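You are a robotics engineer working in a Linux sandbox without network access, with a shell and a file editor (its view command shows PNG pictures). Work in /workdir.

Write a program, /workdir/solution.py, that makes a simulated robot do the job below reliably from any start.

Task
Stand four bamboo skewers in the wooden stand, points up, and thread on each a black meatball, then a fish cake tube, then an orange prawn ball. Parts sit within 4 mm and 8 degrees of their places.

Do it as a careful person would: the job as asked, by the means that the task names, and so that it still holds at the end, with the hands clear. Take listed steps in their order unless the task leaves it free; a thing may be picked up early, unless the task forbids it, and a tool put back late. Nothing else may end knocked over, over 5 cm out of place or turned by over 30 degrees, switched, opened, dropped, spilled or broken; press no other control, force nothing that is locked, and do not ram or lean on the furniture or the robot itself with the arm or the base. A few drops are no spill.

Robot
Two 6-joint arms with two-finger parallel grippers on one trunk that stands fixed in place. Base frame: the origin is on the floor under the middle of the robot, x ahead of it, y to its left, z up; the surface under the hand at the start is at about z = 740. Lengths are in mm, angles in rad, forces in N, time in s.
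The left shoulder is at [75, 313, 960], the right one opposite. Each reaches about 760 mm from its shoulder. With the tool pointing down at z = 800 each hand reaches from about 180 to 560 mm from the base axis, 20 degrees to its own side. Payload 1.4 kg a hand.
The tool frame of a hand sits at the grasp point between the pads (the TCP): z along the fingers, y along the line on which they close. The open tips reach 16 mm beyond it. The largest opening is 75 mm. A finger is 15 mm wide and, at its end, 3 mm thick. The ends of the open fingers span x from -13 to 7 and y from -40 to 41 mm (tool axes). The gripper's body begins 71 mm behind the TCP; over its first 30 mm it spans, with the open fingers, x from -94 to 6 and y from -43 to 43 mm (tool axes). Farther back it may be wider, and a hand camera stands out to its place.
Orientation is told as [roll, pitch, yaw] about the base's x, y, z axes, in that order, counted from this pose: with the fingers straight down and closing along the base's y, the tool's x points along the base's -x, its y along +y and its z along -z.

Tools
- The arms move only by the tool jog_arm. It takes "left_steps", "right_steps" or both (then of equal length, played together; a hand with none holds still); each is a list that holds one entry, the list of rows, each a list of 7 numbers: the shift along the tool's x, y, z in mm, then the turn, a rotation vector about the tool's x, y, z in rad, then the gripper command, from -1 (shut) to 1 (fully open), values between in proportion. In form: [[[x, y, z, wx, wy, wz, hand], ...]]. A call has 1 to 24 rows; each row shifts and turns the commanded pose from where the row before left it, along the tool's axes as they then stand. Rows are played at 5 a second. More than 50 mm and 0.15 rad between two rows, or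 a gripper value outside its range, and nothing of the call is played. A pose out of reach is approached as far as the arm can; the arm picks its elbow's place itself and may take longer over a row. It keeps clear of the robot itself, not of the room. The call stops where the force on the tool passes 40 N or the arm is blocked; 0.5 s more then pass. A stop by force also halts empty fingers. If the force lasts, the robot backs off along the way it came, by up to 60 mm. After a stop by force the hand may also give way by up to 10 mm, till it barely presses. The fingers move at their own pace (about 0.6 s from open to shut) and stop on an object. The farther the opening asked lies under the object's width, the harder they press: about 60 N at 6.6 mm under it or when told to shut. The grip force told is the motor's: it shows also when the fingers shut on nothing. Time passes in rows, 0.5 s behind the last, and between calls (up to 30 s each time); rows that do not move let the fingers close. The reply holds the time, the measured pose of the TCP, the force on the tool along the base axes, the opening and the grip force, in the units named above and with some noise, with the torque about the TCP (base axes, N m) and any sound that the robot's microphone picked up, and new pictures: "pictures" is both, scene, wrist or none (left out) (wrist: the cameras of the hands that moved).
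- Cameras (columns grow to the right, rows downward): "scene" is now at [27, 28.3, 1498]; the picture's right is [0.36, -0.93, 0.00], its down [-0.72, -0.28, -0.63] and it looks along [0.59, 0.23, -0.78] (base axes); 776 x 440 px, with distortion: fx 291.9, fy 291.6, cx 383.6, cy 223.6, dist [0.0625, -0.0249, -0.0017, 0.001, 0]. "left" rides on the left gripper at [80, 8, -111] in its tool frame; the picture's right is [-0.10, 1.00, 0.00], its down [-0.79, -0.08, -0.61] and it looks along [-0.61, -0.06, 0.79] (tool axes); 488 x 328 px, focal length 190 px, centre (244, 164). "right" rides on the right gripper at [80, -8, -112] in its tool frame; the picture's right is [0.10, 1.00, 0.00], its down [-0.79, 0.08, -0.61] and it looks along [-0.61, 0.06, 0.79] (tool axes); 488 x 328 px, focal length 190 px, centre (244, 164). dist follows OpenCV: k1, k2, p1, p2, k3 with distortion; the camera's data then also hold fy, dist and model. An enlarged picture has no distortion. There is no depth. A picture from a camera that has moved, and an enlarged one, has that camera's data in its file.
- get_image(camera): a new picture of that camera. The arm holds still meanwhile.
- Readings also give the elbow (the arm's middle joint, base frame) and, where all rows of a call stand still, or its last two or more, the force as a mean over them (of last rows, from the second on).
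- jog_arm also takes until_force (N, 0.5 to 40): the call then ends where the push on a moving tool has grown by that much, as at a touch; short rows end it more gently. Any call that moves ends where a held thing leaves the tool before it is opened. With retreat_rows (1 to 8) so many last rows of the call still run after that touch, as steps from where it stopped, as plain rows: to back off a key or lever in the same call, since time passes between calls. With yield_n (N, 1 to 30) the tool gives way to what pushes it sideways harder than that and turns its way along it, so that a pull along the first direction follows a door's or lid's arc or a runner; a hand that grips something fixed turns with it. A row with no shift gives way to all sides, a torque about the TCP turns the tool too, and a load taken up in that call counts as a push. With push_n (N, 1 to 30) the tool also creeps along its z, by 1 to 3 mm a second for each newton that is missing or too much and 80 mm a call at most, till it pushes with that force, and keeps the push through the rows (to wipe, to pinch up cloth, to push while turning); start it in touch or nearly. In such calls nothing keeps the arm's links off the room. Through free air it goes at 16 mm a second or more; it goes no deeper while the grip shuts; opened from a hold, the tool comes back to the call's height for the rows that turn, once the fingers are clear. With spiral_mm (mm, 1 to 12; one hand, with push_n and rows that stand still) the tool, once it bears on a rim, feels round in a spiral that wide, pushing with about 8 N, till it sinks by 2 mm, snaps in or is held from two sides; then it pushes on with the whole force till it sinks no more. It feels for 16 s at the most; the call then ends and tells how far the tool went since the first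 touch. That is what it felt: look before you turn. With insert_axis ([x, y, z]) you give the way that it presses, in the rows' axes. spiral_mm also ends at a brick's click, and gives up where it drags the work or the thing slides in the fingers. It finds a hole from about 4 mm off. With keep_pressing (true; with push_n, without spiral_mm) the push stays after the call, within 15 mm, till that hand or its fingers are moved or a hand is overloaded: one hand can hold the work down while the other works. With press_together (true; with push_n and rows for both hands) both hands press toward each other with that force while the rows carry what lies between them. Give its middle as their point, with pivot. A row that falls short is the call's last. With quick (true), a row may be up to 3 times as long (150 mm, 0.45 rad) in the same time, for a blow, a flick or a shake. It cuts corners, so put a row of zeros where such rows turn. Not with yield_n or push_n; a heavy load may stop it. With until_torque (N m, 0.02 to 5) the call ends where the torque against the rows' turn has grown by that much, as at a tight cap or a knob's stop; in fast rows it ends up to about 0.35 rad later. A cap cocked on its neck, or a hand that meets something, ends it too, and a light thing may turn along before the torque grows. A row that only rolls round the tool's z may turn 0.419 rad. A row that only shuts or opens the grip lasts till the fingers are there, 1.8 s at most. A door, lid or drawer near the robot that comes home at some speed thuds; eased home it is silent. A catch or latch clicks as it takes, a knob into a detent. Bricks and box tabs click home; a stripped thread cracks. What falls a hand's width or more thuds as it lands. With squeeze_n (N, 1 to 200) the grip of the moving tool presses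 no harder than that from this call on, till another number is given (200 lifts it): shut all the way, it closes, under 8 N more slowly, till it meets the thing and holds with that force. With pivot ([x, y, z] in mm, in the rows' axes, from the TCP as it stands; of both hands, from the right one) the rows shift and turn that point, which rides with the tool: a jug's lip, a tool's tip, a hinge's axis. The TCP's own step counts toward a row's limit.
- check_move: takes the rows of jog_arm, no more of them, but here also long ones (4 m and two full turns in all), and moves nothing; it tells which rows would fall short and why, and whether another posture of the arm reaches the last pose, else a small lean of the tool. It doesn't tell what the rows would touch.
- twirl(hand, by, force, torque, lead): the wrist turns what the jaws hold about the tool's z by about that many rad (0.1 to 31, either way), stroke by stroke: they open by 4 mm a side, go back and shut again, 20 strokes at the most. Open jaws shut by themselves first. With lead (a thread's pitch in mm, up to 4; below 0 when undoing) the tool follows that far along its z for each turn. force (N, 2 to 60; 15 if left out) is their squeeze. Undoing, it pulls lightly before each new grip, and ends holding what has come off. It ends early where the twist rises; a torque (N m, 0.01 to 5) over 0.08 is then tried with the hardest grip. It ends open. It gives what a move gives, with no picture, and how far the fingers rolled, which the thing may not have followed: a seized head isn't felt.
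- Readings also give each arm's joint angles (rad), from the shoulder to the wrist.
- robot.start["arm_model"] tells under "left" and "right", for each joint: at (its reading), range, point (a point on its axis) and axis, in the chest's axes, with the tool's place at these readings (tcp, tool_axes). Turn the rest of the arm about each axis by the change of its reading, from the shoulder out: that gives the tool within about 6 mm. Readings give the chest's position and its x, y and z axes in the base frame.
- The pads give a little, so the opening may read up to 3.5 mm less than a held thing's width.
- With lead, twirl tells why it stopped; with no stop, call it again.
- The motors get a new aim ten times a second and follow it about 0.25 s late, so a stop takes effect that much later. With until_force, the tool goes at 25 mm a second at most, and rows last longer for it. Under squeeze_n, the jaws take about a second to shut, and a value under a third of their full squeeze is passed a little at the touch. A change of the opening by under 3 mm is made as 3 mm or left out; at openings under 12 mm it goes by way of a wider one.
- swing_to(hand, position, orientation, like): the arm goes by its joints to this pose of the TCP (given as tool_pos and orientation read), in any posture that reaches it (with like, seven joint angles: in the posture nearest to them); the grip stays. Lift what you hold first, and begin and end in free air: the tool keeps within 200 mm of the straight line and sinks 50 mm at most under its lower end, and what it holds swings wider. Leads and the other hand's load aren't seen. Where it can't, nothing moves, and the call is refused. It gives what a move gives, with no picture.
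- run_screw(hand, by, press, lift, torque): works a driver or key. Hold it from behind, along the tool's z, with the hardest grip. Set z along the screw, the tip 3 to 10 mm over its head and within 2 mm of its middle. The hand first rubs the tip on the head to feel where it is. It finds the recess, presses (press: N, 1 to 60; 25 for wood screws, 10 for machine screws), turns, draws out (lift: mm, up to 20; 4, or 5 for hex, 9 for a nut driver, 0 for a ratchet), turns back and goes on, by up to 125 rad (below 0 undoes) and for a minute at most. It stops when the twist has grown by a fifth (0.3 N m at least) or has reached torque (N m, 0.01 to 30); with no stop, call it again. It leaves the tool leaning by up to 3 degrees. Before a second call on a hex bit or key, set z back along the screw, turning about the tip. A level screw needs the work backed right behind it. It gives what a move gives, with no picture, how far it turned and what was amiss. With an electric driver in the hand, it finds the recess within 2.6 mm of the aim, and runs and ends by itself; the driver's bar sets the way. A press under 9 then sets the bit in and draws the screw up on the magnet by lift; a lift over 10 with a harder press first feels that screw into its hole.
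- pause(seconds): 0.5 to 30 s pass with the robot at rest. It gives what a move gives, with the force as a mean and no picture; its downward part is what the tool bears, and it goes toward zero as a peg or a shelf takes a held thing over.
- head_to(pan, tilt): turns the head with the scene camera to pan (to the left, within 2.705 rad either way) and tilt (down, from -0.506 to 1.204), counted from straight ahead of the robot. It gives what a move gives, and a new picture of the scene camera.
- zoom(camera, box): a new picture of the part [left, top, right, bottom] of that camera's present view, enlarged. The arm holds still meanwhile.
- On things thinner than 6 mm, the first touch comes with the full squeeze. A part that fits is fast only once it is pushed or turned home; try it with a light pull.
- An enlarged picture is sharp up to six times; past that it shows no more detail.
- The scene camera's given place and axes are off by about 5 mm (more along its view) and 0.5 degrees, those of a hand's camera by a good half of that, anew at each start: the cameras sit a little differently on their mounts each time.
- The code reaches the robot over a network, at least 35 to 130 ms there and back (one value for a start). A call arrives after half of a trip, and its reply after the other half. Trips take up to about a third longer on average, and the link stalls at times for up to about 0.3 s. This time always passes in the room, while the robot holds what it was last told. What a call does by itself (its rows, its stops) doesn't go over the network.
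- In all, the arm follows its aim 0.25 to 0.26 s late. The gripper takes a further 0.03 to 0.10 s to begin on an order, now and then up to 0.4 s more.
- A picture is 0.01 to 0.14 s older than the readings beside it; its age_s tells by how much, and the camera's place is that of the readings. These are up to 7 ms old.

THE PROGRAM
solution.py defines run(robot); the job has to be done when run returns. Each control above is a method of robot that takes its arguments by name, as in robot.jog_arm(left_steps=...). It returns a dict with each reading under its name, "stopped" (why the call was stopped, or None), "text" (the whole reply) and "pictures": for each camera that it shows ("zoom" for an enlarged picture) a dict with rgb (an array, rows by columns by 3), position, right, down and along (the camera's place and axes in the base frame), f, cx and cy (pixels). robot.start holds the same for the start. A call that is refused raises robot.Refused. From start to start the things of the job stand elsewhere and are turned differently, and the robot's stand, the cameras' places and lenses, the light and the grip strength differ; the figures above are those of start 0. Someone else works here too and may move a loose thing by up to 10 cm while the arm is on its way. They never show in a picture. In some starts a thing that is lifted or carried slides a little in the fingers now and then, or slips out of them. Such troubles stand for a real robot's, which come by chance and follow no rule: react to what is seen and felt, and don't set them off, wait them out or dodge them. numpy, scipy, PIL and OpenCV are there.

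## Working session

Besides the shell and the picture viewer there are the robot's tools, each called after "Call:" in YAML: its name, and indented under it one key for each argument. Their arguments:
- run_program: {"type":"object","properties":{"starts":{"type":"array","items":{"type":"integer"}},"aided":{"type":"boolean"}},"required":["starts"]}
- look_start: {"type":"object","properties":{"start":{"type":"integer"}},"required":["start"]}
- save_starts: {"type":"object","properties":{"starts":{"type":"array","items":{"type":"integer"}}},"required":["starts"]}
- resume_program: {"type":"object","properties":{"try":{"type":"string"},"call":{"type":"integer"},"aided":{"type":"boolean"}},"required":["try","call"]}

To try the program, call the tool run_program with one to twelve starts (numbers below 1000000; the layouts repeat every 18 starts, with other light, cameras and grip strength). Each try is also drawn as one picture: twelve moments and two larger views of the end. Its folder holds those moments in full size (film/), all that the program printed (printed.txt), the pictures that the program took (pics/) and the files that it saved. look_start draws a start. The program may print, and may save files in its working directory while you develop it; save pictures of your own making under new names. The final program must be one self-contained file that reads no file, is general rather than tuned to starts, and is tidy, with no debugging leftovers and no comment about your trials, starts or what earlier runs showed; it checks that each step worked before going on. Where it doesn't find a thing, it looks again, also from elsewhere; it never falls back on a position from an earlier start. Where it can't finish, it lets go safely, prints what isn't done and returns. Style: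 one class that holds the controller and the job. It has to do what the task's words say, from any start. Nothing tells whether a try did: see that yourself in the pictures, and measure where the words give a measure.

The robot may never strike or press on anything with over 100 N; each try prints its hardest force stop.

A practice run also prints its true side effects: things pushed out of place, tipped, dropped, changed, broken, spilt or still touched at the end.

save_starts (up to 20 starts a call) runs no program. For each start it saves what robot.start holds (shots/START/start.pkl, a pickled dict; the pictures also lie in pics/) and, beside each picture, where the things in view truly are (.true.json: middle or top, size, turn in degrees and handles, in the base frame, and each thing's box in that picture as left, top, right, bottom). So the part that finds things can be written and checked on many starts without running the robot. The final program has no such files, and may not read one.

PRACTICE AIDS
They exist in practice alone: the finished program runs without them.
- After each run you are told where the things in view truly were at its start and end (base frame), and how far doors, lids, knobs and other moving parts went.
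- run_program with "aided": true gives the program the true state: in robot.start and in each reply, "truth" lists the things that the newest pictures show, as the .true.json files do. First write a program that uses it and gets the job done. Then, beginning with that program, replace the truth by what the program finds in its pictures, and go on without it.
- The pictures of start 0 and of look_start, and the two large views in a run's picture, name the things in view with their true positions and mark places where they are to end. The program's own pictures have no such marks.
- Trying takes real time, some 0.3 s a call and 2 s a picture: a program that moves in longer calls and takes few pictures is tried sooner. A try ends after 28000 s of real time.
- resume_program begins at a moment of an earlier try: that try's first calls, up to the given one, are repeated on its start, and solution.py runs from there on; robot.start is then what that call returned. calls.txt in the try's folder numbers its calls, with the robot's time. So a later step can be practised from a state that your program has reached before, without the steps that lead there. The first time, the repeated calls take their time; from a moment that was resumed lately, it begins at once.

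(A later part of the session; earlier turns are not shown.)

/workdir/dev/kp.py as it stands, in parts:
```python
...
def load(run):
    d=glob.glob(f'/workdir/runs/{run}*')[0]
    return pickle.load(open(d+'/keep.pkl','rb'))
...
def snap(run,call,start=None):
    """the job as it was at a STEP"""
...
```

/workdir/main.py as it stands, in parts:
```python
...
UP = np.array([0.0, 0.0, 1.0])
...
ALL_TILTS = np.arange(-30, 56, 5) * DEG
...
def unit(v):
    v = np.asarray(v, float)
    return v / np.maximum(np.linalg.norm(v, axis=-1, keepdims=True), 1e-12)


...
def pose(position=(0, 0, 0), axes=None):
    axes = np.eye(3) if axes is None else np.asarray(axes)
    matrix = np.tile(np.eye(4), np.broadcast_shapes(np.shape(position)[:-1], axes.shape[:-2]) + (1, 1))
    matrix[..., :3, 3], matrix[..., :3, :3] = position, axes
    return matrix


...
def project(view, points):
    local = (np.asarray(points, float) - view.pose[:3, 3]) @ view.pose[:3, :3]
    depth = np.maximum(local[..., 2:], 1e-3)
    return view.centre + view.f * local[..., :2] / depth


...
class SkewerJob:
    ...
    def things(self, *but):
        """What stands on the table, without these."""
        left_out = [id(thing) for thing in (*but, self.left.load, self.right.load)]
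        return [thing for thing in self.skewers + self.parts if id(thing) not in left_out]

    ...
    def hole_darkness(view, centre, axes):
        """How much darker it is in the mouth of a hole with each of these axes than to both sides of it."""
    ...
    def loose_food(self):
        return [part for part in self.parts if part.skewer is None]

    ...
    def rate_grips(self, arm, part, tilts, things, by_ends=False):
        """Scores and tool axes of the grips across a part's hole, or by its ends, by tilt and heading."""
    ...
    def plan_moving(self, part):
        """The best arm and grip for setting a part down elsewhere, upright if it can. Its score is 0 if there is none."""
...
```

```bash
cd /workdir && tail -12 runs/037_start64/log.txt | cut -c1-180; grep -n "found.*prawn\|fetch_food.*prawn\|BLIND\|RAISE" runs/037_start68/log.txt | head -40 | cut -c1-170
```

```text
 406.6 c327    drive left 6 dq [  -4  167  -44 -124    0    1] err [-1.7  1.2 -3.7  9.9  2.1  0.4] [-0.68  1.13 -0.78] F [-2.5, -0.2, 1.9] w 24.8 2.3 
 406.6 c327   settle left [0.73 0.01 9.37] [490.67 266.08 762.7 ] [4,4,1.00]
 407.6 c328    drive left 1 dq [ 0 11  0  0  0  0] err [ 0.8  0.6  0.1 -8.8  0.6  0.4] [ 1.65 -0.37  0.81] F [-3.8, 0.4, 1.9] w 24.8 1.6 
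 407.6 c328    = True
 407.6 c328   let_go left
 408.6 c329    opening left 39.0 () -> 38.8 0.0 
 408.6 c329   glide left P[470.3 267.  814.9] z[ 0.7  -0.06 -0.71] 8
 410.9 c330    drive left 6 dq [   4 -182   49  126   -2    1] err [ 1.9 -0.2 -7.   9.2 -0.7  2.4] [ 0.8  -1.07  1.  ] F [4.6, -0.1, -2.5] w 38.8 0.1 
 410.9 c330  travel left P[ 250.  470. 1000.] z[ 0.  0. -1.]
 414.3 c331   drive left 13 dq [-740 -258 -651 1684   15 -166] err [ 4.   4.1  3.6 -0.5  1.3 -1.6] [ 0.07 -0.87 -1.68] F [-1.4, -3.0, -2.0] w 38.8 0.1 
 414.3 c331  travel right P[ 250. -470. 1000.] z[ 0.  0. -1.]
 418.7 c332   drive right 17 dq [-1118   479  -547   796   408   183] err [ 0.4  1.7  4.4  2.   0.6 -0.5] [-1.04  0.94 -1.34] F [-2.5, 2.5, -1.8] w 74.7 0.0 
16:   5.3 c12    found prawn ball[ 335.4 -241.3  752.5] [-0.83  0.11  0.55] est-true [-0.1 -0.2 -0.5] tilt 56.7/121.0
20:   5.3 c14    found prawn ball[350.9 -88.1 752.5] [0. 0. 1.] est-true [-0.2 -0.   0.5] tilt 0.0/0.0
23:   5.3 c15    found prawn ball[ 379.6 -156.7  752.5] [0. 0. 1.] est-true [ 0.3 -0.7 -0.5] tilt 0.0/11.0
25:   5.3 c16    found prawn ball[400.1 -72.  762.2] [0. 0. 1.] est-true [ 0.  -0.1  0.2] tilt 0.0/0.0
79:  72.8 c62    BLIND
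88:  80.8 c68    found prawn ball[350.8 -89.  752.5] [0. 0. 1.] est-true [-0.3 -0.9  0.5] tilt 0.0/0.0
90:  80.8 c69    found prawn ball[ 335.1 -243.2  752.5] [-0.98 -0.17  0.  ] est-true [-0.4 -2.1 -0.5] tilt 89.9/121.0
92:  80.8 c71    found prawn ball[400.  -73.  762.2] [0.94 0.34 0.  ] est-true [-0.1 -1.1  0.2] tilt 89.8/0.0
94:  80.8 c73    found prawn ball[ 379.4 -158.7  752.5] [-0.95 -0.3   0.01] est-true [ 0.1 -2.8 -0.5] tilt 89.5/11.0
150: 152.4 c109   BLIND
159: 160.7 c117   found prawn ball[ 335.5 -243.8  752.5] [-0.98 -0.17  0.  ] est-true [-0.  -2.7 -0.5] tilt 89.9/121.0
160: 160.7 c118   found prawn ball[351.3 -89.6 752.5] [0. 0. 1.] est-true [ 0.3 -1.5  0.5] tilt 0.0/0.0
162: 160.7 c119   found prawn ball[400.2 -73.1 762.2] [0.94 0.34 0.  ] est-true [ 0.1 -1.2  0.2] tilt 89.8/0.0
163: 160.7 c119   found prawn ball[ 379.9 -159.3  752.5] [-0.95 -0.3   0.01] est-true [ 0.6 -3.3 -0.5] tilt 89.5/11.0
174: 192.1 c132  fetch_food plan(right prawn ball[ 335.5 -243.8  752.5] 0.45) None
220: 235.1 c159   BLIND
228: 243.2 c166   found prawn ball[330.8 -26.  752.5] [0. 0. 1.] est-true [-0.1 -0.9  0.5] tilt 0.0/0.0
231: 243.2 c169   found prawn ball[400.2 -73.1 762.2] [0. 0. 1.] est-true [ 0.1 -1.2  0.2] tilt 0.0/0.0
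232: 243.2 c169   found prawn ball[ 379.8 -159.   752.5] [-0.95 -0.3   0.01] est-true [ 0.5 -3.1 -0.5] tilt 89.5/11.0
234: 243.2 c171   found prawn ball[299.5  64.2 752.5] [-0.98 -0.17  0.  ] est-true [ 0.8 -1.6 -0.5] tilt 89.9/81.0
244: 274.2 c181  fetch_food plan(left prawn ball[299.5  64.2 752.5] 0.30) None
289: 314.3 c206   BLIND
297: 322.3 c213   found prawn ball[330.7 -25.8 752.5] [0. 0. 1.] est-true [-0.2 -0.7  0.5] tilt 0.0/0.0
300: 322.3 c216   found prawn ball[400.  -72.8 762.2] [0.94 0.34 0.  ] est-true [ 0.  -0.9  0.2] tilt 89.8/0.0
301: 322.3 c216   found prawn ball[ 379.7 -158.8  752.5] [-0.95 -0.3   0.01] est-true [ 0.5 -2.8 -0.5] tilt 89.5/11.0
310: 352.6 c224   found prawn ball[476.9 190.  762.2] [0.35 0.71 0.61] est-true [ 0.5  1.7 -0.8] tilt 52.6/59.0
313: 352.6 c226  fetch_food plan(left prawn ball[400.  -72.8 762.2] 0.51) None
328: 377.8 c235  fetch_food plan(left prawn ball[476.9 190.  762.2] 1.54) None
335: 385.6 c238  fetch_food plan(left prawn ball[475.9 188.1 762.4] 0.43) None
342: 396.8 c242  fetch_food plan(left prawn ball[475.7 188.9 762.7] 1.54) None
349: 407.7 c246  fetch_food plan(left prawn ball[475.9 188.1 763. ] 0.74) None
377: 435.4 c265   BLIND
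383: 443.2 c270   found prawn ball[ 379.7 -155.8  752.5] [0. 0. 1.] est-true [ 0.4  0.2 -0.5] tilt 0.0/11.0
387: 443.2 c271   found prawn ball[400.3 -71.7 762.2] [0. 0. 1.] est-true [0.2 0.3 0.2] tilt 0.0/0.0
390: 443.2 c272   found prawn ball[330.9 -24.6 752.5] [0. 0. 1.] est-true [-0.   0.5  0.5] tilt 0.0/0.0
422: 481.3 c301   BLIND
429: 489.5 c309   found prawn ball[330.8 -25.6 752.5] [0. 0. 1.] est-true [-0.1 -0.5  0.5] tilt 0.0/0.0
431: 489.5 c310   found prawn ball[450.5 125.7 762.2] [0.32 0.77 0.55] est-true [ 1.  -0.6 -0.8] tilt 56.8/59.0
433: 489.5 c312   found prawn ball[400.3 -72.8 762.2] [0.94 0.34 0.  ] est-true [ 0.3 -0.9  0.2] tilt 89.8/0.0
434: 489.5 c312   found prawn ball[ 379.5 -158.5  752.5] [-0.95 -0.3   0.01] est-true [ 0.2 -2.5 -0.5] tilt 89.5/11.0
```

View /workdir/runs/037_start64/film.png

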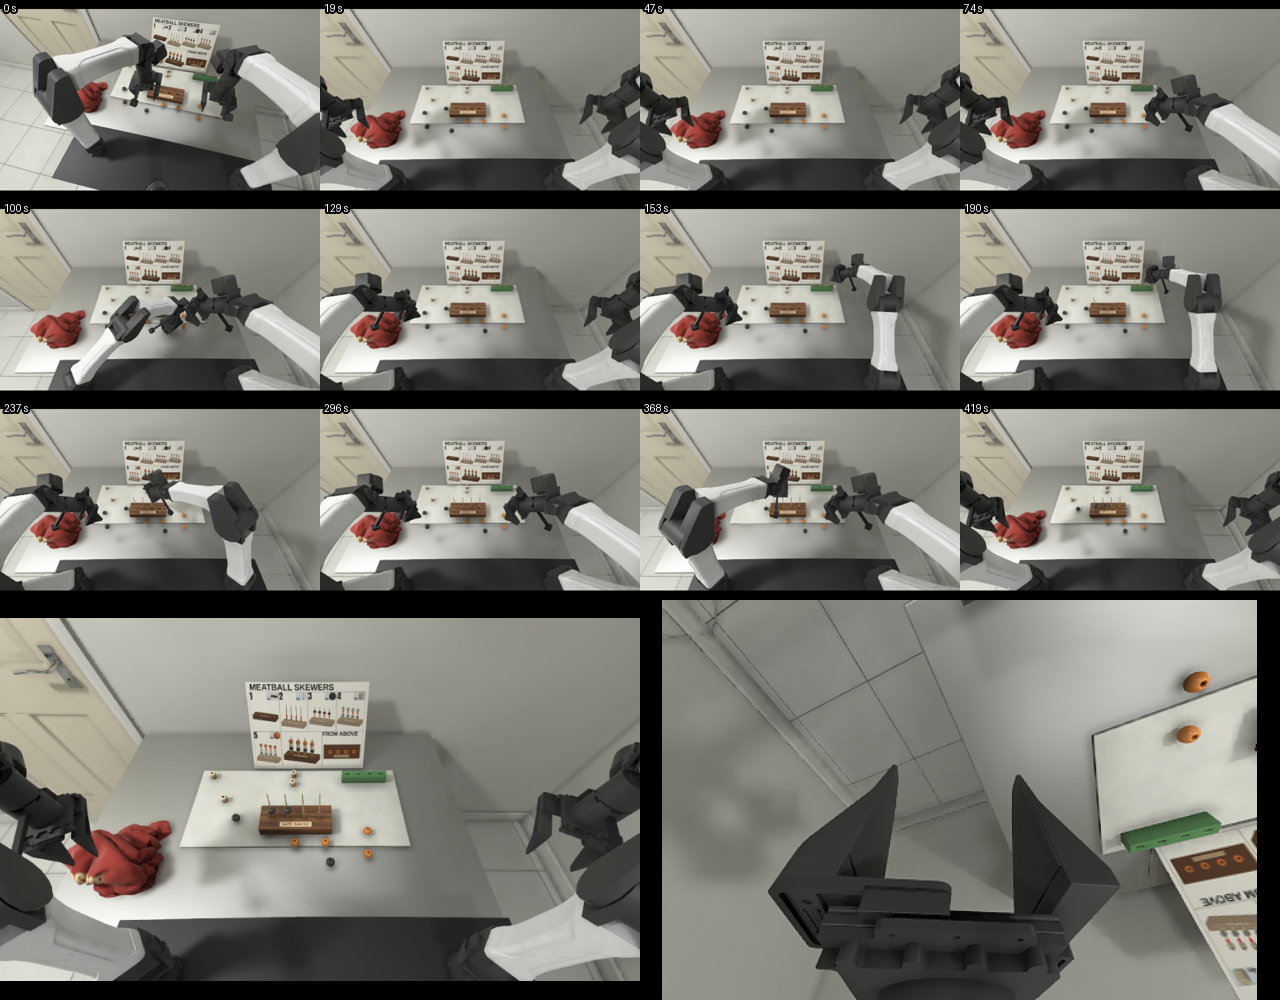

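```bash
cd /workdir/dev && cat > t6.py <<'E'
from kp import *
s,_=pickle.load(open('/workdir/runs/037_start68/snaps.pkl','rb'));c=sorted(s);print(c)
for call in (c[3],c[-1]):
    j=snap('037_start68',call)
    p=min(j.parts,key=lambda p:np.linalg.norm(p.pose[:3,3]-[379,-159,752]))
    print(call,p.pose[:3,3],p.pose[:3,2],j.board[:3,3],j.plan_moving(p).score,[ (q.kind.name[0],q.pose[:2,3].round()) for q in j.loose_food()],len(j.clutter))
    for e in (False,True):
        sc,g=j.rate_grips(j.right,p,ALL_TILTS,j.things(p),e);print(sc.T)
    v=p.views[0]
    im=np.clip(v.rgb,0,255).astype(np.uint8);px=np.int32(project(v,p.pose[:3,3]));print(px,unit(v.pose[:3,3]-p.pose[:3,3]),np.linalg.norm(v.pose[:3,3]-p.pose[:3,3]))
    cv2.imwrite('/tmp/m.png',cv2.resize(im,None,fx=2,fy=2)[...,::-1])
    print(j.hole_darkness(v,v.middle,UP[None]))
    p.pose[:3,:3]=np.eye(3);print('upright',j.plan_moving(p).score)
E
python3 t6.py
```

```text
[16, 35, 83, 95, 132, 143, 181, 192, 226, 231, 235, 238, 242, 246, 287, 322, 334, 371, 376, 380, 393, 431, 436, 440, 471, 476, 480, 483, 486, 489, 504, 529, 539, 558, 568, 595, 604, 630, 644, 673, 682, 707, 719, 744, 760, 786, 800, 824, 839, 865, 880, 906, 922, 947, 957, 980, 996, 1020, 1030, 1052, 1066, 1079, 1092, 1105, 1118, 1131, 1144, 1157, 1170, 1183, 1196, 1209, 1222]
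95 [ 379.4  -158.73  752.51] [-0.95 -0.3   0.01] [551.13 -36.1    0.  ] 0.0 [('m', array([361.,  77.])), ('f', array([633., 131.])), ('p', array([351., -89.])), ('f', array([700., 235.])), ('p', array([ 335., -243.])), ('m', array([348.,   8.])), ('p', array([400., -73.])), ('f', array([570., -98.])), ('p', array([ 379., -159.])), ('f', array([566., 216.])), ('m', array([351., 169.])), ('m', array([458., 306.]))] 180
[[ 0.  0.  0.  0.  0.  0.  0.  0.  0.  0.  0.  0.  0.  0.  0.  0.  0.  0.]
 [ 0. -0. -0. -0.  0.  0.  0.  0.  0.  0.  0.  0.  0.  0.  0.  0.  0.  0.]]
[[-0. -0.  0.  0.  0.  0.  0.  0.  0.  0. -0. -0. -0. -0. -0.  0.  0.  0.]
 [ 0.  0.  0.  0.  0.  0.  0.  0.  0.  0.  0. -0. -0. -0. -0. -0. -0. -0.]]
[144 204] [-0.24  0.85  0.47] 534.9136913354198
[-0.11]
upright 1.073817614080822
1222 [ 379.15 -158.46  752.51] [-0.95 -0.3   0.01] [551.13 -36.06   0.  ] 0.0 [('p', array([ 379., -158.]))] 180
[[ 0.  0.  0.  0.  0.  0.  0.  0.  0.  0.  0.  0.  0.  0.  0.  0.  0.  0.]
 [ 0. -0. -0. -0. -0. -0. -0.  0.  0.  0.  0.  0.  0.  0.  0.  0.  0.  0.]]
[[-0. -0.  0.  0.  0.  0.  0.  0.  0.  0. -0. -0. -0. -0. -0.  0.  0.  0.]
 [ 0.  0.  0.  0.  0.  0.  0.  0.  0.  0.  0. -0. -0. -0. -0. -0. -0. -0.]]
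[143  88] [-0.23  0.85  0.47] 534.4256863877091
[-0.07]
upright 1.0991160628936876
```

View /tmp/m.png

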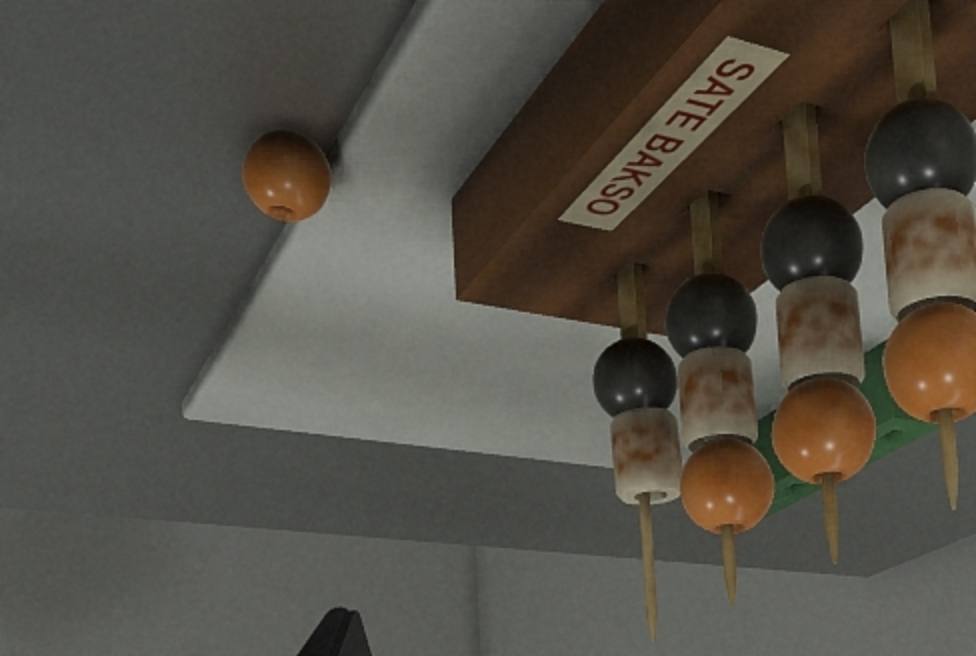

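```bash
cd /workdir && ls && wc -l src/* main.py solution.py && cat src/00_head.py src/01_const.py src/10_geom.py
```

```text
__pycache__
dev
main.py
pics
runs
shots
solution.py
src
start0
survey.py
    63 src/00_head.py
    54 src/01_const.py
   271 src/10_geom.py
   271 src/20_arm.py
   147 src/25_plan.py
   268 src/30_see.py
    92 src/40_things.py
   143 src/45_survey.py
   126 src/50_ready.py
   359 src/60_handle.py
   146 src/70_job.py
  1940 main.py
  2134 solution.py
  6014 total
"""Stand four skewers in the wooden stand and thread a meatball, a tube and a prawn ball on each.

Lengths are in mm and angles in rad; poses are 4 x 4 matrices in the base frame.
The arm's readings are several degrees off, so every hand picture is matched to the edges of
the stand, holder and board, and a Kalman filter learns each arm's errors from the matches.
"""
from functools import partial
from itertools import product
from types import SimpleNamespace as Record

import cv2
import numpy as np
from scipy.linalg import block_diag
from scipy.ndimage import map_coordinates, maximum_filter1d
from scipy.spatial.distance import cdist
from scipy.spatial.transform import Rotation

DEG = np.pi / 180
UP = np.array([0.0, 0.0, 1.0])
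TOOL_DOWN = np.diag([-1.0, 1.0, -1.0])
JOINTS = [0, 1, 3, 4, 5, 6]

# The kit. Boxes are (low corner, high corner) about their own middle, with z over the floor.
COUNT = 4
TABLE_Z = 740.0
BOARD_Z = 750.0
STAND = np.array([[-44.9, -115.0, 751.9], [44.9, 115.0, 787.5]])
LABEL = np.array([[-37.15, -50.25, 788.15], [-18.85, 50.25, 788.15]])
HOLDER = np.array([[-14.0, -79.8, 750.3], [14.0, 79.8, 785.7]])
BOARD = np.array([[-159.0, -359.0, TABLE_Z], [158.6, 359.0, 749.7]])
BOARD_FROM_HOLDER = np.array([-110.0, 240.2, 0.0])
STAND_SLOTS = (75.0, 25.0, -25.0, -75.0)
HOLDER_SLOTS = (-59.8, -19.8, 20.2, 60.2)
CARD = np.array([[180.0, -260.0, TABLE_Z], [300.0, 260.0, 1080.0]])

# A skewer, along its z from the foot: a flat paddle that is wide along y, then the round shaft.
# Round bodies are rows of (radius, z); hues are the ranges of what the function hues gives.
# The fingers come at a thing with its opening, and hold a piece of food at the width of its grip.
HOLDER_FLOOR = 760.0
STAND_FLOOR = 762.0
PADDLE = np.array([[-2.0, -5.5, 0.0], [2.0, 5.5, 50.0]])
TIP = np.array([0.0, 0.0, 148.0])
SKEWER = Record(name="skewer", body=[(2, 50), (2, 140), (0.6, 148)], opening=16.0,
                hues=[(-0.01, 0.16), (0.08, 0.45)])

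# The food in the order of threading; its hole runs along z. It is let go of at one height on the
# skewer (release) and slides to another (seat).
# tint holds the ranges of the median hues and of the median brightness against the surroundings.
FOOD_OPENING = 39.0
BALL = [(13.25 * np.sin(a), 13.25 * np.cos(a)) for a in np.linspace(20, 160, 15) * DEG]
MEATBALL = Record(name="meatball", body=BALL, radius=13.25, half=12.5, seat=62.0, release=89.5,
                  opening=FOOD_OPENING, grip=24.5,
                  hues=[(-0.06, 0.06), (-0.08, 0.08)], tint=[(-0.05, 0.06), (-0.06, 0.07), (0.0, 0.55)])
TUBE = Record(name="fish cake tube", body=[(9.3, 13), (10.8, 11), (10.8, -11), (9.3, -13)],
              radius=10.8, half=13.0, seat=87.5, release=89.5, opening=FOOD_OPENING, grip=20.0,
              hues=[(-0.02, 0.3), (0.02, 0.4)], tint=[(0.02, 0.13), (0.035, 0.16), (0.35, 1.5)])
PRAWN = Record(name="prawn ball", body=BALL, radius=13.25, half=12.5, seat=113.0, release=114.5,
               opening=FOOD_OPENING, grip=25.8,
               hues=[(0.1, 0.45), (0.12, 0.7)], tint=[(0.15, 0.4), (0.18, 0.6), (0.25, 1.5)])
FOOD = (MEATBALL, TUBE, PRAWN)
TUBE_BORE = 5.0
HOLE_PLAY = 1.3

# The arms.
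FULL_OPENING = 75.0
FULL_SQUEEZE = 200.0
SKEWER_SQUEEZE = 15.0
LEAST_STROKE = 3.0
LEAST_HOLD = 0.4
TRUNK = np.array([[-300.0, -420.0, 0.0], [178.0, 420.0, 865.0]])
CLEARANCES = (16.0, 14.0, 10.0, 6.0)
STRAIGHT_ELBOW = 0.24
BENT_ELBOW = 0.6
WRIST = np.array([-45.0, 0.0, -185.0])
WRIST_REACH = 600.0
JOINT_LAG = np.array([0.007, 0.021, 0.013, 0.014, 0.007, 0.009])
LINK_WEIGHTS = np.array([13.7, 9.8, 4.4, 3.9, 6.9])
SLACK = np.array([0.14, 0.05, 0.02, 0.02, 0.1, 0.07]) * DEG
PLAY_WIDTH = 0.003

# An arm's errors, six of each: joint offsets, sag per N m, gear slack, the shoulder's pose,
# what is left at the present place, and the camera's mount.
LOCAL = slice(24, 30)
ERROR_MEAN = np.r_[np.zeros(12), -SLACK, np.zeros(18)]
ERROR_SPREAD = np.r_[np.array([1.2, 1.2, 1.2, 2.2, 2.5, 4.0]) * DEG,
                     np.array([0.01, 0.08, 0.1, 0.4, 1.2, 0.3]) * DEG,
                     np.full(6, 0.04 * DEG),
                     8, 8, 8, np.array([0.7, 1.3, 0.7]) * DEG,
                     0.45, 0.45, 0.4, np.full(3, 0.08 * DEG),
                     3, 3, 3, np.full(3, 0.35 * DEG)]

SCENE_SPREAD = np.r_[5, 5, 8, np.full(3, 0.5 * DEG)]
MOUNT_SPREAD = np.r_[4, 4, 4, np.full(3, 0.3 * DEG)]

# The hand in its tool frame. A finger is told by rows of z, front x, back x and thickness.
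FINGER = np.array([[15.5, -6, 5, 2.4], [-12, -31, 6, 6.5], [-32, -50, 7, 14.5], [-43, -62, 7.5, 19],
                   [-52, -90, 8, 23], [-66, -94, 8, 24]])
FINGERTIP = np.array([4.3, 1.6, 14.9])
PALM = np.array([[-94.0, -46.0, -92.0], [8.0, 46.0, -63.0]])
GRASP = np.array([-1.0, 0.0, 7.5])
PROFILE_STEP = 0.1
MAP_STEP = 2.0
TABLE_MAP = ((-400, 190), (-640, 640))
DIRECTIONS = np.array([[np.sqrt(1 - z * z) * np.cos(2.39996 * k), np.sqrt(1 - z * z) * np.sin(2.39996 * k), z]
                       for k, z in enumerate((np.arange(3000) + 0.5) / 3000)])

# Rows of swing and tilt (degrees), distance from the stand's middle, and height.
CALIBRATION_POSES = ((0, 15, 110, 960), (0, 40, 130, 900), (-20, 25, 90, 900), (25, 30, 90, 890),
                     (0, 48, 70, 880), (0, 10, 100, 870))
THREADING_TILTS = np.arange(15, 61, 5) * DEG
ALL_TILTS = np.arange(-30, 56, 5) * DEG
SKEWER_GRIP = np.array([0.0, 0.0, 88.0])
MOST_LEAN = 1.0 * DEG
MOST_STEPS = 110
MOST_TROUBLES = 14
LEAN_PIVOT = np.array([0.0, 0.0, 12.0])
LEAN_SPREAD = np.diag([0.6, 0.6, 0.8, 2 * DEG, 2 * DEG, 1 * DEG])

def unit(v):
    v = np.asarray(v, float)
    return v / np.maximum(np.linalg.norm(v, axis=-1, keepdims=True), 1e-12)


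def turn(vector):
    return Rotation.from_rotvec(vector).as_matrix()


def turn_vector(axes):
    return Rotation.from_matrix(axes).as_rotvec()


def turn_onto(a, b):
    """The least rotation that takes the unit vector a to b."""
    normal = np.cross(a, b)
    return turn(unit(normal) * np.arctan2(np.linalg.norm(normal), np.dot(a, b)))


def pose(position=(0, 0, 0), axes=None):
    axes = np.eye(3) if axes is None else np.asarray(axes)
    matrix = np.tile(np.eye(4), np.broadcast_shapes(np.shape(position)[:-1], axes.shape[:-2]) + (1, 1))
    matrix[..., :3, 3], matrix[..., :3, :3] = position, axes
    return matrix


def inverse(matrix):
    return np.linalg.inv(matrix)


def carry(matrix, points):
    """Points carried by a pose, or by each of many."""
    points = np.asarray(points, float)
    origin = matrix[..., None, :3, 3] if points.ndim > 1 else matrix[..., :3, 3]
    return points @ np.swapaxes(matrix[..., :3, :3], -1, -2) + origin


def shifted(matrix, shift):
    return pose(matrix[..., :3, 3] + shift, matrix[..., :3, :3])


def nudged(matrix, step):
    """The pose shifted by step[:3] and turned about its own origin by step[3:]."""
    return pose(matrix[..., :3, 3] + step[..., :3], turn(step[..., 3:6]) @ matrix[..., :3, :3])


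def difference(to, origin):
    """The step that nudges origin to the other pose."""
    spin = turn_vector(to[..., :3, :3] @ np.swapaxes(origin[..., :3, :3], -1, -2))
    return np.concatenate([to[..., :3, 3] - origin[..., :3, 3], spin], -1)


def pose_gap(a, b):
    """How far poses are apart, with a turn counted by the way that it takes the wrist."""
    shape = np.broadcast_shapes(a.shape, b.shape)
    step = difference(*(np.broadcast_to(matrix, shape).reshape(-1, 4, 4) for matrix in (a, b)))
    return np.linalg.norm(step * [1, 1, 1, 200, 200, 200], axis=-1).reshape(shape[:-2])


def flat_pose(x, y, yaw):
    return pose((x, y, 0), turn(UP * yaw))


def tool_axes(heading, tilt):
    """Axes of a tool that leans from straight down by tilt, towards heading; of arrays, by tilt and then heading."""
    lean = turn(np.multiply.outer(tilt, [0, -1, 0])) @ TOOL_DOWN
    return turn(np.multiply.outer(heading, UP)) @ (lean[:, None] if np.ndim(tilt) else lean)


def gripping(point, axes):
    """The pose of a tool with these axes that has the point between its pads."""
    return pose(point - axes @ GRASP, axes)


def bearing(vector):
    return np.arctan2(vector[..., 1], vector[..., 0])


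def angle_between(a, b):
    return np.arccos(np.clip(np.sum(unit(a) * unit(b), -1), -1, 1))


def between(start, end, step):
    """Poses on the straight way from one pose to another, at most step mm apart."""
    way = difference(end, start)
    count = int(max(np.linalg.norm(way[:3]), 280 * np.linalg.norm(way[3:])) / step) + 1
    return nudged(start, np.outer(np.arange(1, count + 1) / count, way))


def spheres(points, radius):
    points = np.reshape(points, (-1, 3))
    return np.c_[points, np.broadcast_to(radius, len(points))]


def corners(box):
    return np.array([[box[i, 0], box[j, 1], box[k, 2]] for i in (0, 1) for j in (0, 1) for k in (0, 1)])


def box_distance(box, points):
    outside = np.maximum(box[0] - points, points - box[1])
    return np.linalg.norm(np.maximum(outside, 0), axis=-1) + np.minimum(outside.max(-1), 0)


def spaced(a, b, step):
    count = max(2, int(np.linalg.norm(np.subtract(b, a)) / step))
    return a + np.subtract(b, a) * (np.arange(count)[:, None] + 0.5) / count


def with_pose(view, matrix):
    return Record(**{**vars(view), "pose": matrix})


def project(view, points):
    local = (np.asarray(points, float) - view.pose[:3, 3]) @ view.pose[:3, :3]
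    depth = np.maximum(local[..., 2:], 1e-3)
    return view.centre + view.f * local[..., :2] / depth


def rays(view, pixels):
    flat = (np.asarray(pixels, float) - view.centre) / view.f
    return unit(np.concatenate([flat, np.ones_like(flat[..., :1])], -1) @ view.pose[:3, :3].T)


def at_height(view, pixels, z):
    ray = rays(view, pixels)
    return view.pose[:3, 3] + ray * (z - view.pose[2, 3]) / ray[..., 2:]


def in_picture(view, pixels, margin=2.0):
    size = np.array(view.rgb.shape[1::-1])
    return np.all((pixels > margin) & (pixels < size - margin), -1)


def sample(image, pixels):
    where = [pixels[..., 1] - 0.5, pixels[..., 0] - 0.5]
    if image.ndim == 2:
        return map_coordinates(image, where, order=1, mode="nearest")
    return np.stack([sample(image[..., k], pixels) for k in range(image.shape[2])], -1)


def blurred(image, sigma):
    return cv2.GaussianBlur(np.asarray(image, np.float32), (0, 0), sigma)


def hues(rgb):
    """How much redder than green, and how much greener than blue, a colour is."""
    red, green, blue = np.moveaxis(rgb + 3.0, -1, 0)
    return (red - green) / (red + green), (green - blue) / (green + blue)


def peak(strength, offsets, width):
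    """Place and height of the strongest peak in each row; a peak at a row's end has height 0."""
    best = strength.argmax(1)
    height = strength.max(1)
    weight = np.maximum(strength - 0.6 * height[:, None], 0) * (np.abs(offsets - offsets[best, None]) < width)
    place = (weight * offsets).sum(1) / (weight.sum(1) + 1e-9)
    return place, height * (best > 0) * (best < len(offsets) - 1)


def find_steps(image, pixels, normals, reach, half=0.5):
    """The strongest rise of the image (or change of a colour image) along each normal."""
    offsets = np.arange(-reach, reach + half / 4, half / 2)
    across = np.arange(-reach - half, reach + half * 1.25, half / 2)[:len(offsets) + 4]
    profile = sample(image, pixels[:, None] + normals[:, None] * across[:, None])
    rise = profile[:, 4:] - profile[:, :-4]
    place, height = peak(np.linalg.norm(rise, axis=-1) if rise.ndim == 3 else rise, offsets, 3.2 * half)
    return pixels + normals * place[:, None], height


def picture_normals(view, points, directions, outward):
    """Pixels of points on edges, and the edges' normals in the picture on the outward side."""
    pixels = project(view, points)
    along = unit(project(view, points + 0.2 * directions) - pixels)
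    normals = along[:, ::-1] * [-1, 1]
    side = np.sum((project(view, points + 0.2 * outward) - pixels) * normals, -1)
    return pixels, normals * np.where(side < 0, -1, 1)[:, None]


def box_outline(box, eye, step):
    """Points, directions and outward vectors along the edges that bound a box seen from eye."""
    points, directions, outward = [], [], []
    for axis in range(3):
        a, b = [k for k in range(3) if k != axis]
        if box[1, axis] <= box[0, axis]:
            continue
        for i in (0, 1):
            for j in (0, 1):
                if ((eye[a] - box[i, a]) * (2 * i - 1) > 0) == ((eye[b] - box[j, b]) * (2 * j - 1) > 0):
                    continue
                ends, out = box.copy(), np.zeros(3)
                ends[:, a], ends[:, b] = box[i, a], box[j, b]
                out[a], out[b] = 2 * i - 1, 2 * j - 1
                line = spaced(ends[0], ends[1], step)
                points.append(line)
                directions.append(np.tile(np.eye(3)[axis], (len(line), 1)))
                outward.append(np.tile(out, (len(line), 1)))
    return np.vstack(points), np.vstack(directions), np.vstack(outward)


def rim_outline(box, sides, step):
    """The same along chosen sides (near, right, far, left) of a box's top."""
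    loop = [[box[i, 0], box[j, 1], box[1, 2]] for i, j in ((0, 1), (0, 0), (1, 0), (1, 1), (0, 1))]
    lines = [(spaced(np.array(loop[k]), loop[k + 1], step), unit(np.subtract(loop[k + 1], loop[k]))) for k in sides]
    directions = np.vstack([np.tile(direction, (len(line), 1)) for line, direction in lines])
    return np.vstack([line for line, _ in lines]), directions, np.cross(directions, UP)


def hidden_by_box(box, place, eye, points):
    """Which points lie behind the box at that place, seen from eye."""
    origin = carry(inverse(place), eye)
    ray = carry(inverse(place), points) - origin
    ray = np.where(np.abs(ray) < 1e-9, 1e-9, ray)
    crossings = np.array([(corner - origin) / ray for corner in box])
    enter, leave = crossings.min(0).max(-1), crossings.max(0).min(-1)
    return (enter < leave) & (enter < 1) & (leave > 0)


def hidden_by_spheres(balls, eye, points):
    """Which points have one of the spheres between them and the eye."""
    sight = unit(points - eye)
    depth = sight @ (balls[:, :3] - eye).T
    aside = np.sum((balls[:, :3] - eye) ** 2, 1) - depth ** 2
    nearer = depth < np.linalg.norm(points - eye, axis=1, keepdims=True) + balls[:, 3] / 2
    return np.any((aside < balls[:, 3] ** 2) & (depth > 0) & nearer, 1)


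def revolved(body):
    angles = np.arange(40) * np.pi / 20
    return np.array([[radius * np.cos(a), radius * np.sin(a), z] for radius, z in body for a in angles])


def silhouette(vertices, eye, step):
    """Points along the outline of a convex body seen from eye, and outward vectors across the sight."""
    frame = turn_onto(UP, unit(vertices.mean(0) - eye))
    local = (vertices - eye) @ frame
    loop = vertices[cv2.convexHull((100 * local[:, :2] / local[:, 2:]).astype(np.float32), returnPoints=False)[:, 0]]
    sides = np.roll(loop, -1, 0) - loop
    outward = unit(np.cross(sides, loop - eye))
    outward *= np.sign(np.sum(outward * (loop - vertices.mean(0)), 1, keepdims=True))
    ends = np.cumsum(np.linalg.norm(np.cross(sides, unit(loop - eye)), axis=1))
    share = np.interp(np.arange(step / 2, ends[-1], step), np.r_[0, ends], np.arange(len(loop) + 1))
    index = share.astype(int)
    return loop[index] + sides[index] * (share - index)[:, None], outward[index]


def likeness(rgb, kind):
    """From 0 to 1, how well colours suit a kind of thing."""
    outside = sum(np.maximum(low - hue, 0) + np.maximum(hue - high, 0) for hue, (low, high) in zip(hues(rgb), kind.hues))
    return np.clip(1 - outside / 0.04, 0, 1)


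def robust_fit(residuals, spread, scale):
    """Gauss-Newton with outliers weighted down; returns the parameters and their covariance.

    residuals(x) gives errors in standard deviations; spread is a square root of the prior
    covariance of x, whose prior mean is 0.
    """
    size = spread.shape[1]
    z = np.zeros(size)
    for _ in range(6):
        errors = residuals(spread @ z)
        slope = np.stack([residuals(spread @ (z + 0.01 * e)) - errors for e in np.eye(size)], 1) / 0.01
        weight = 1 / (1 + (errors / scale) ** 2)
        normal = slope.T @ (slope * weight[:, None]) + np.eye(size)
        step = np.linalg.solve(normal, slope.T @ (weight * errors) + z)
        z -= step
        if np.abs(slope @ step).max(initial=0) < 0.02 * np.min(scale):
            break
    return spread @ z, spread @ np.linalg.inv(normal) @ spread.T
```

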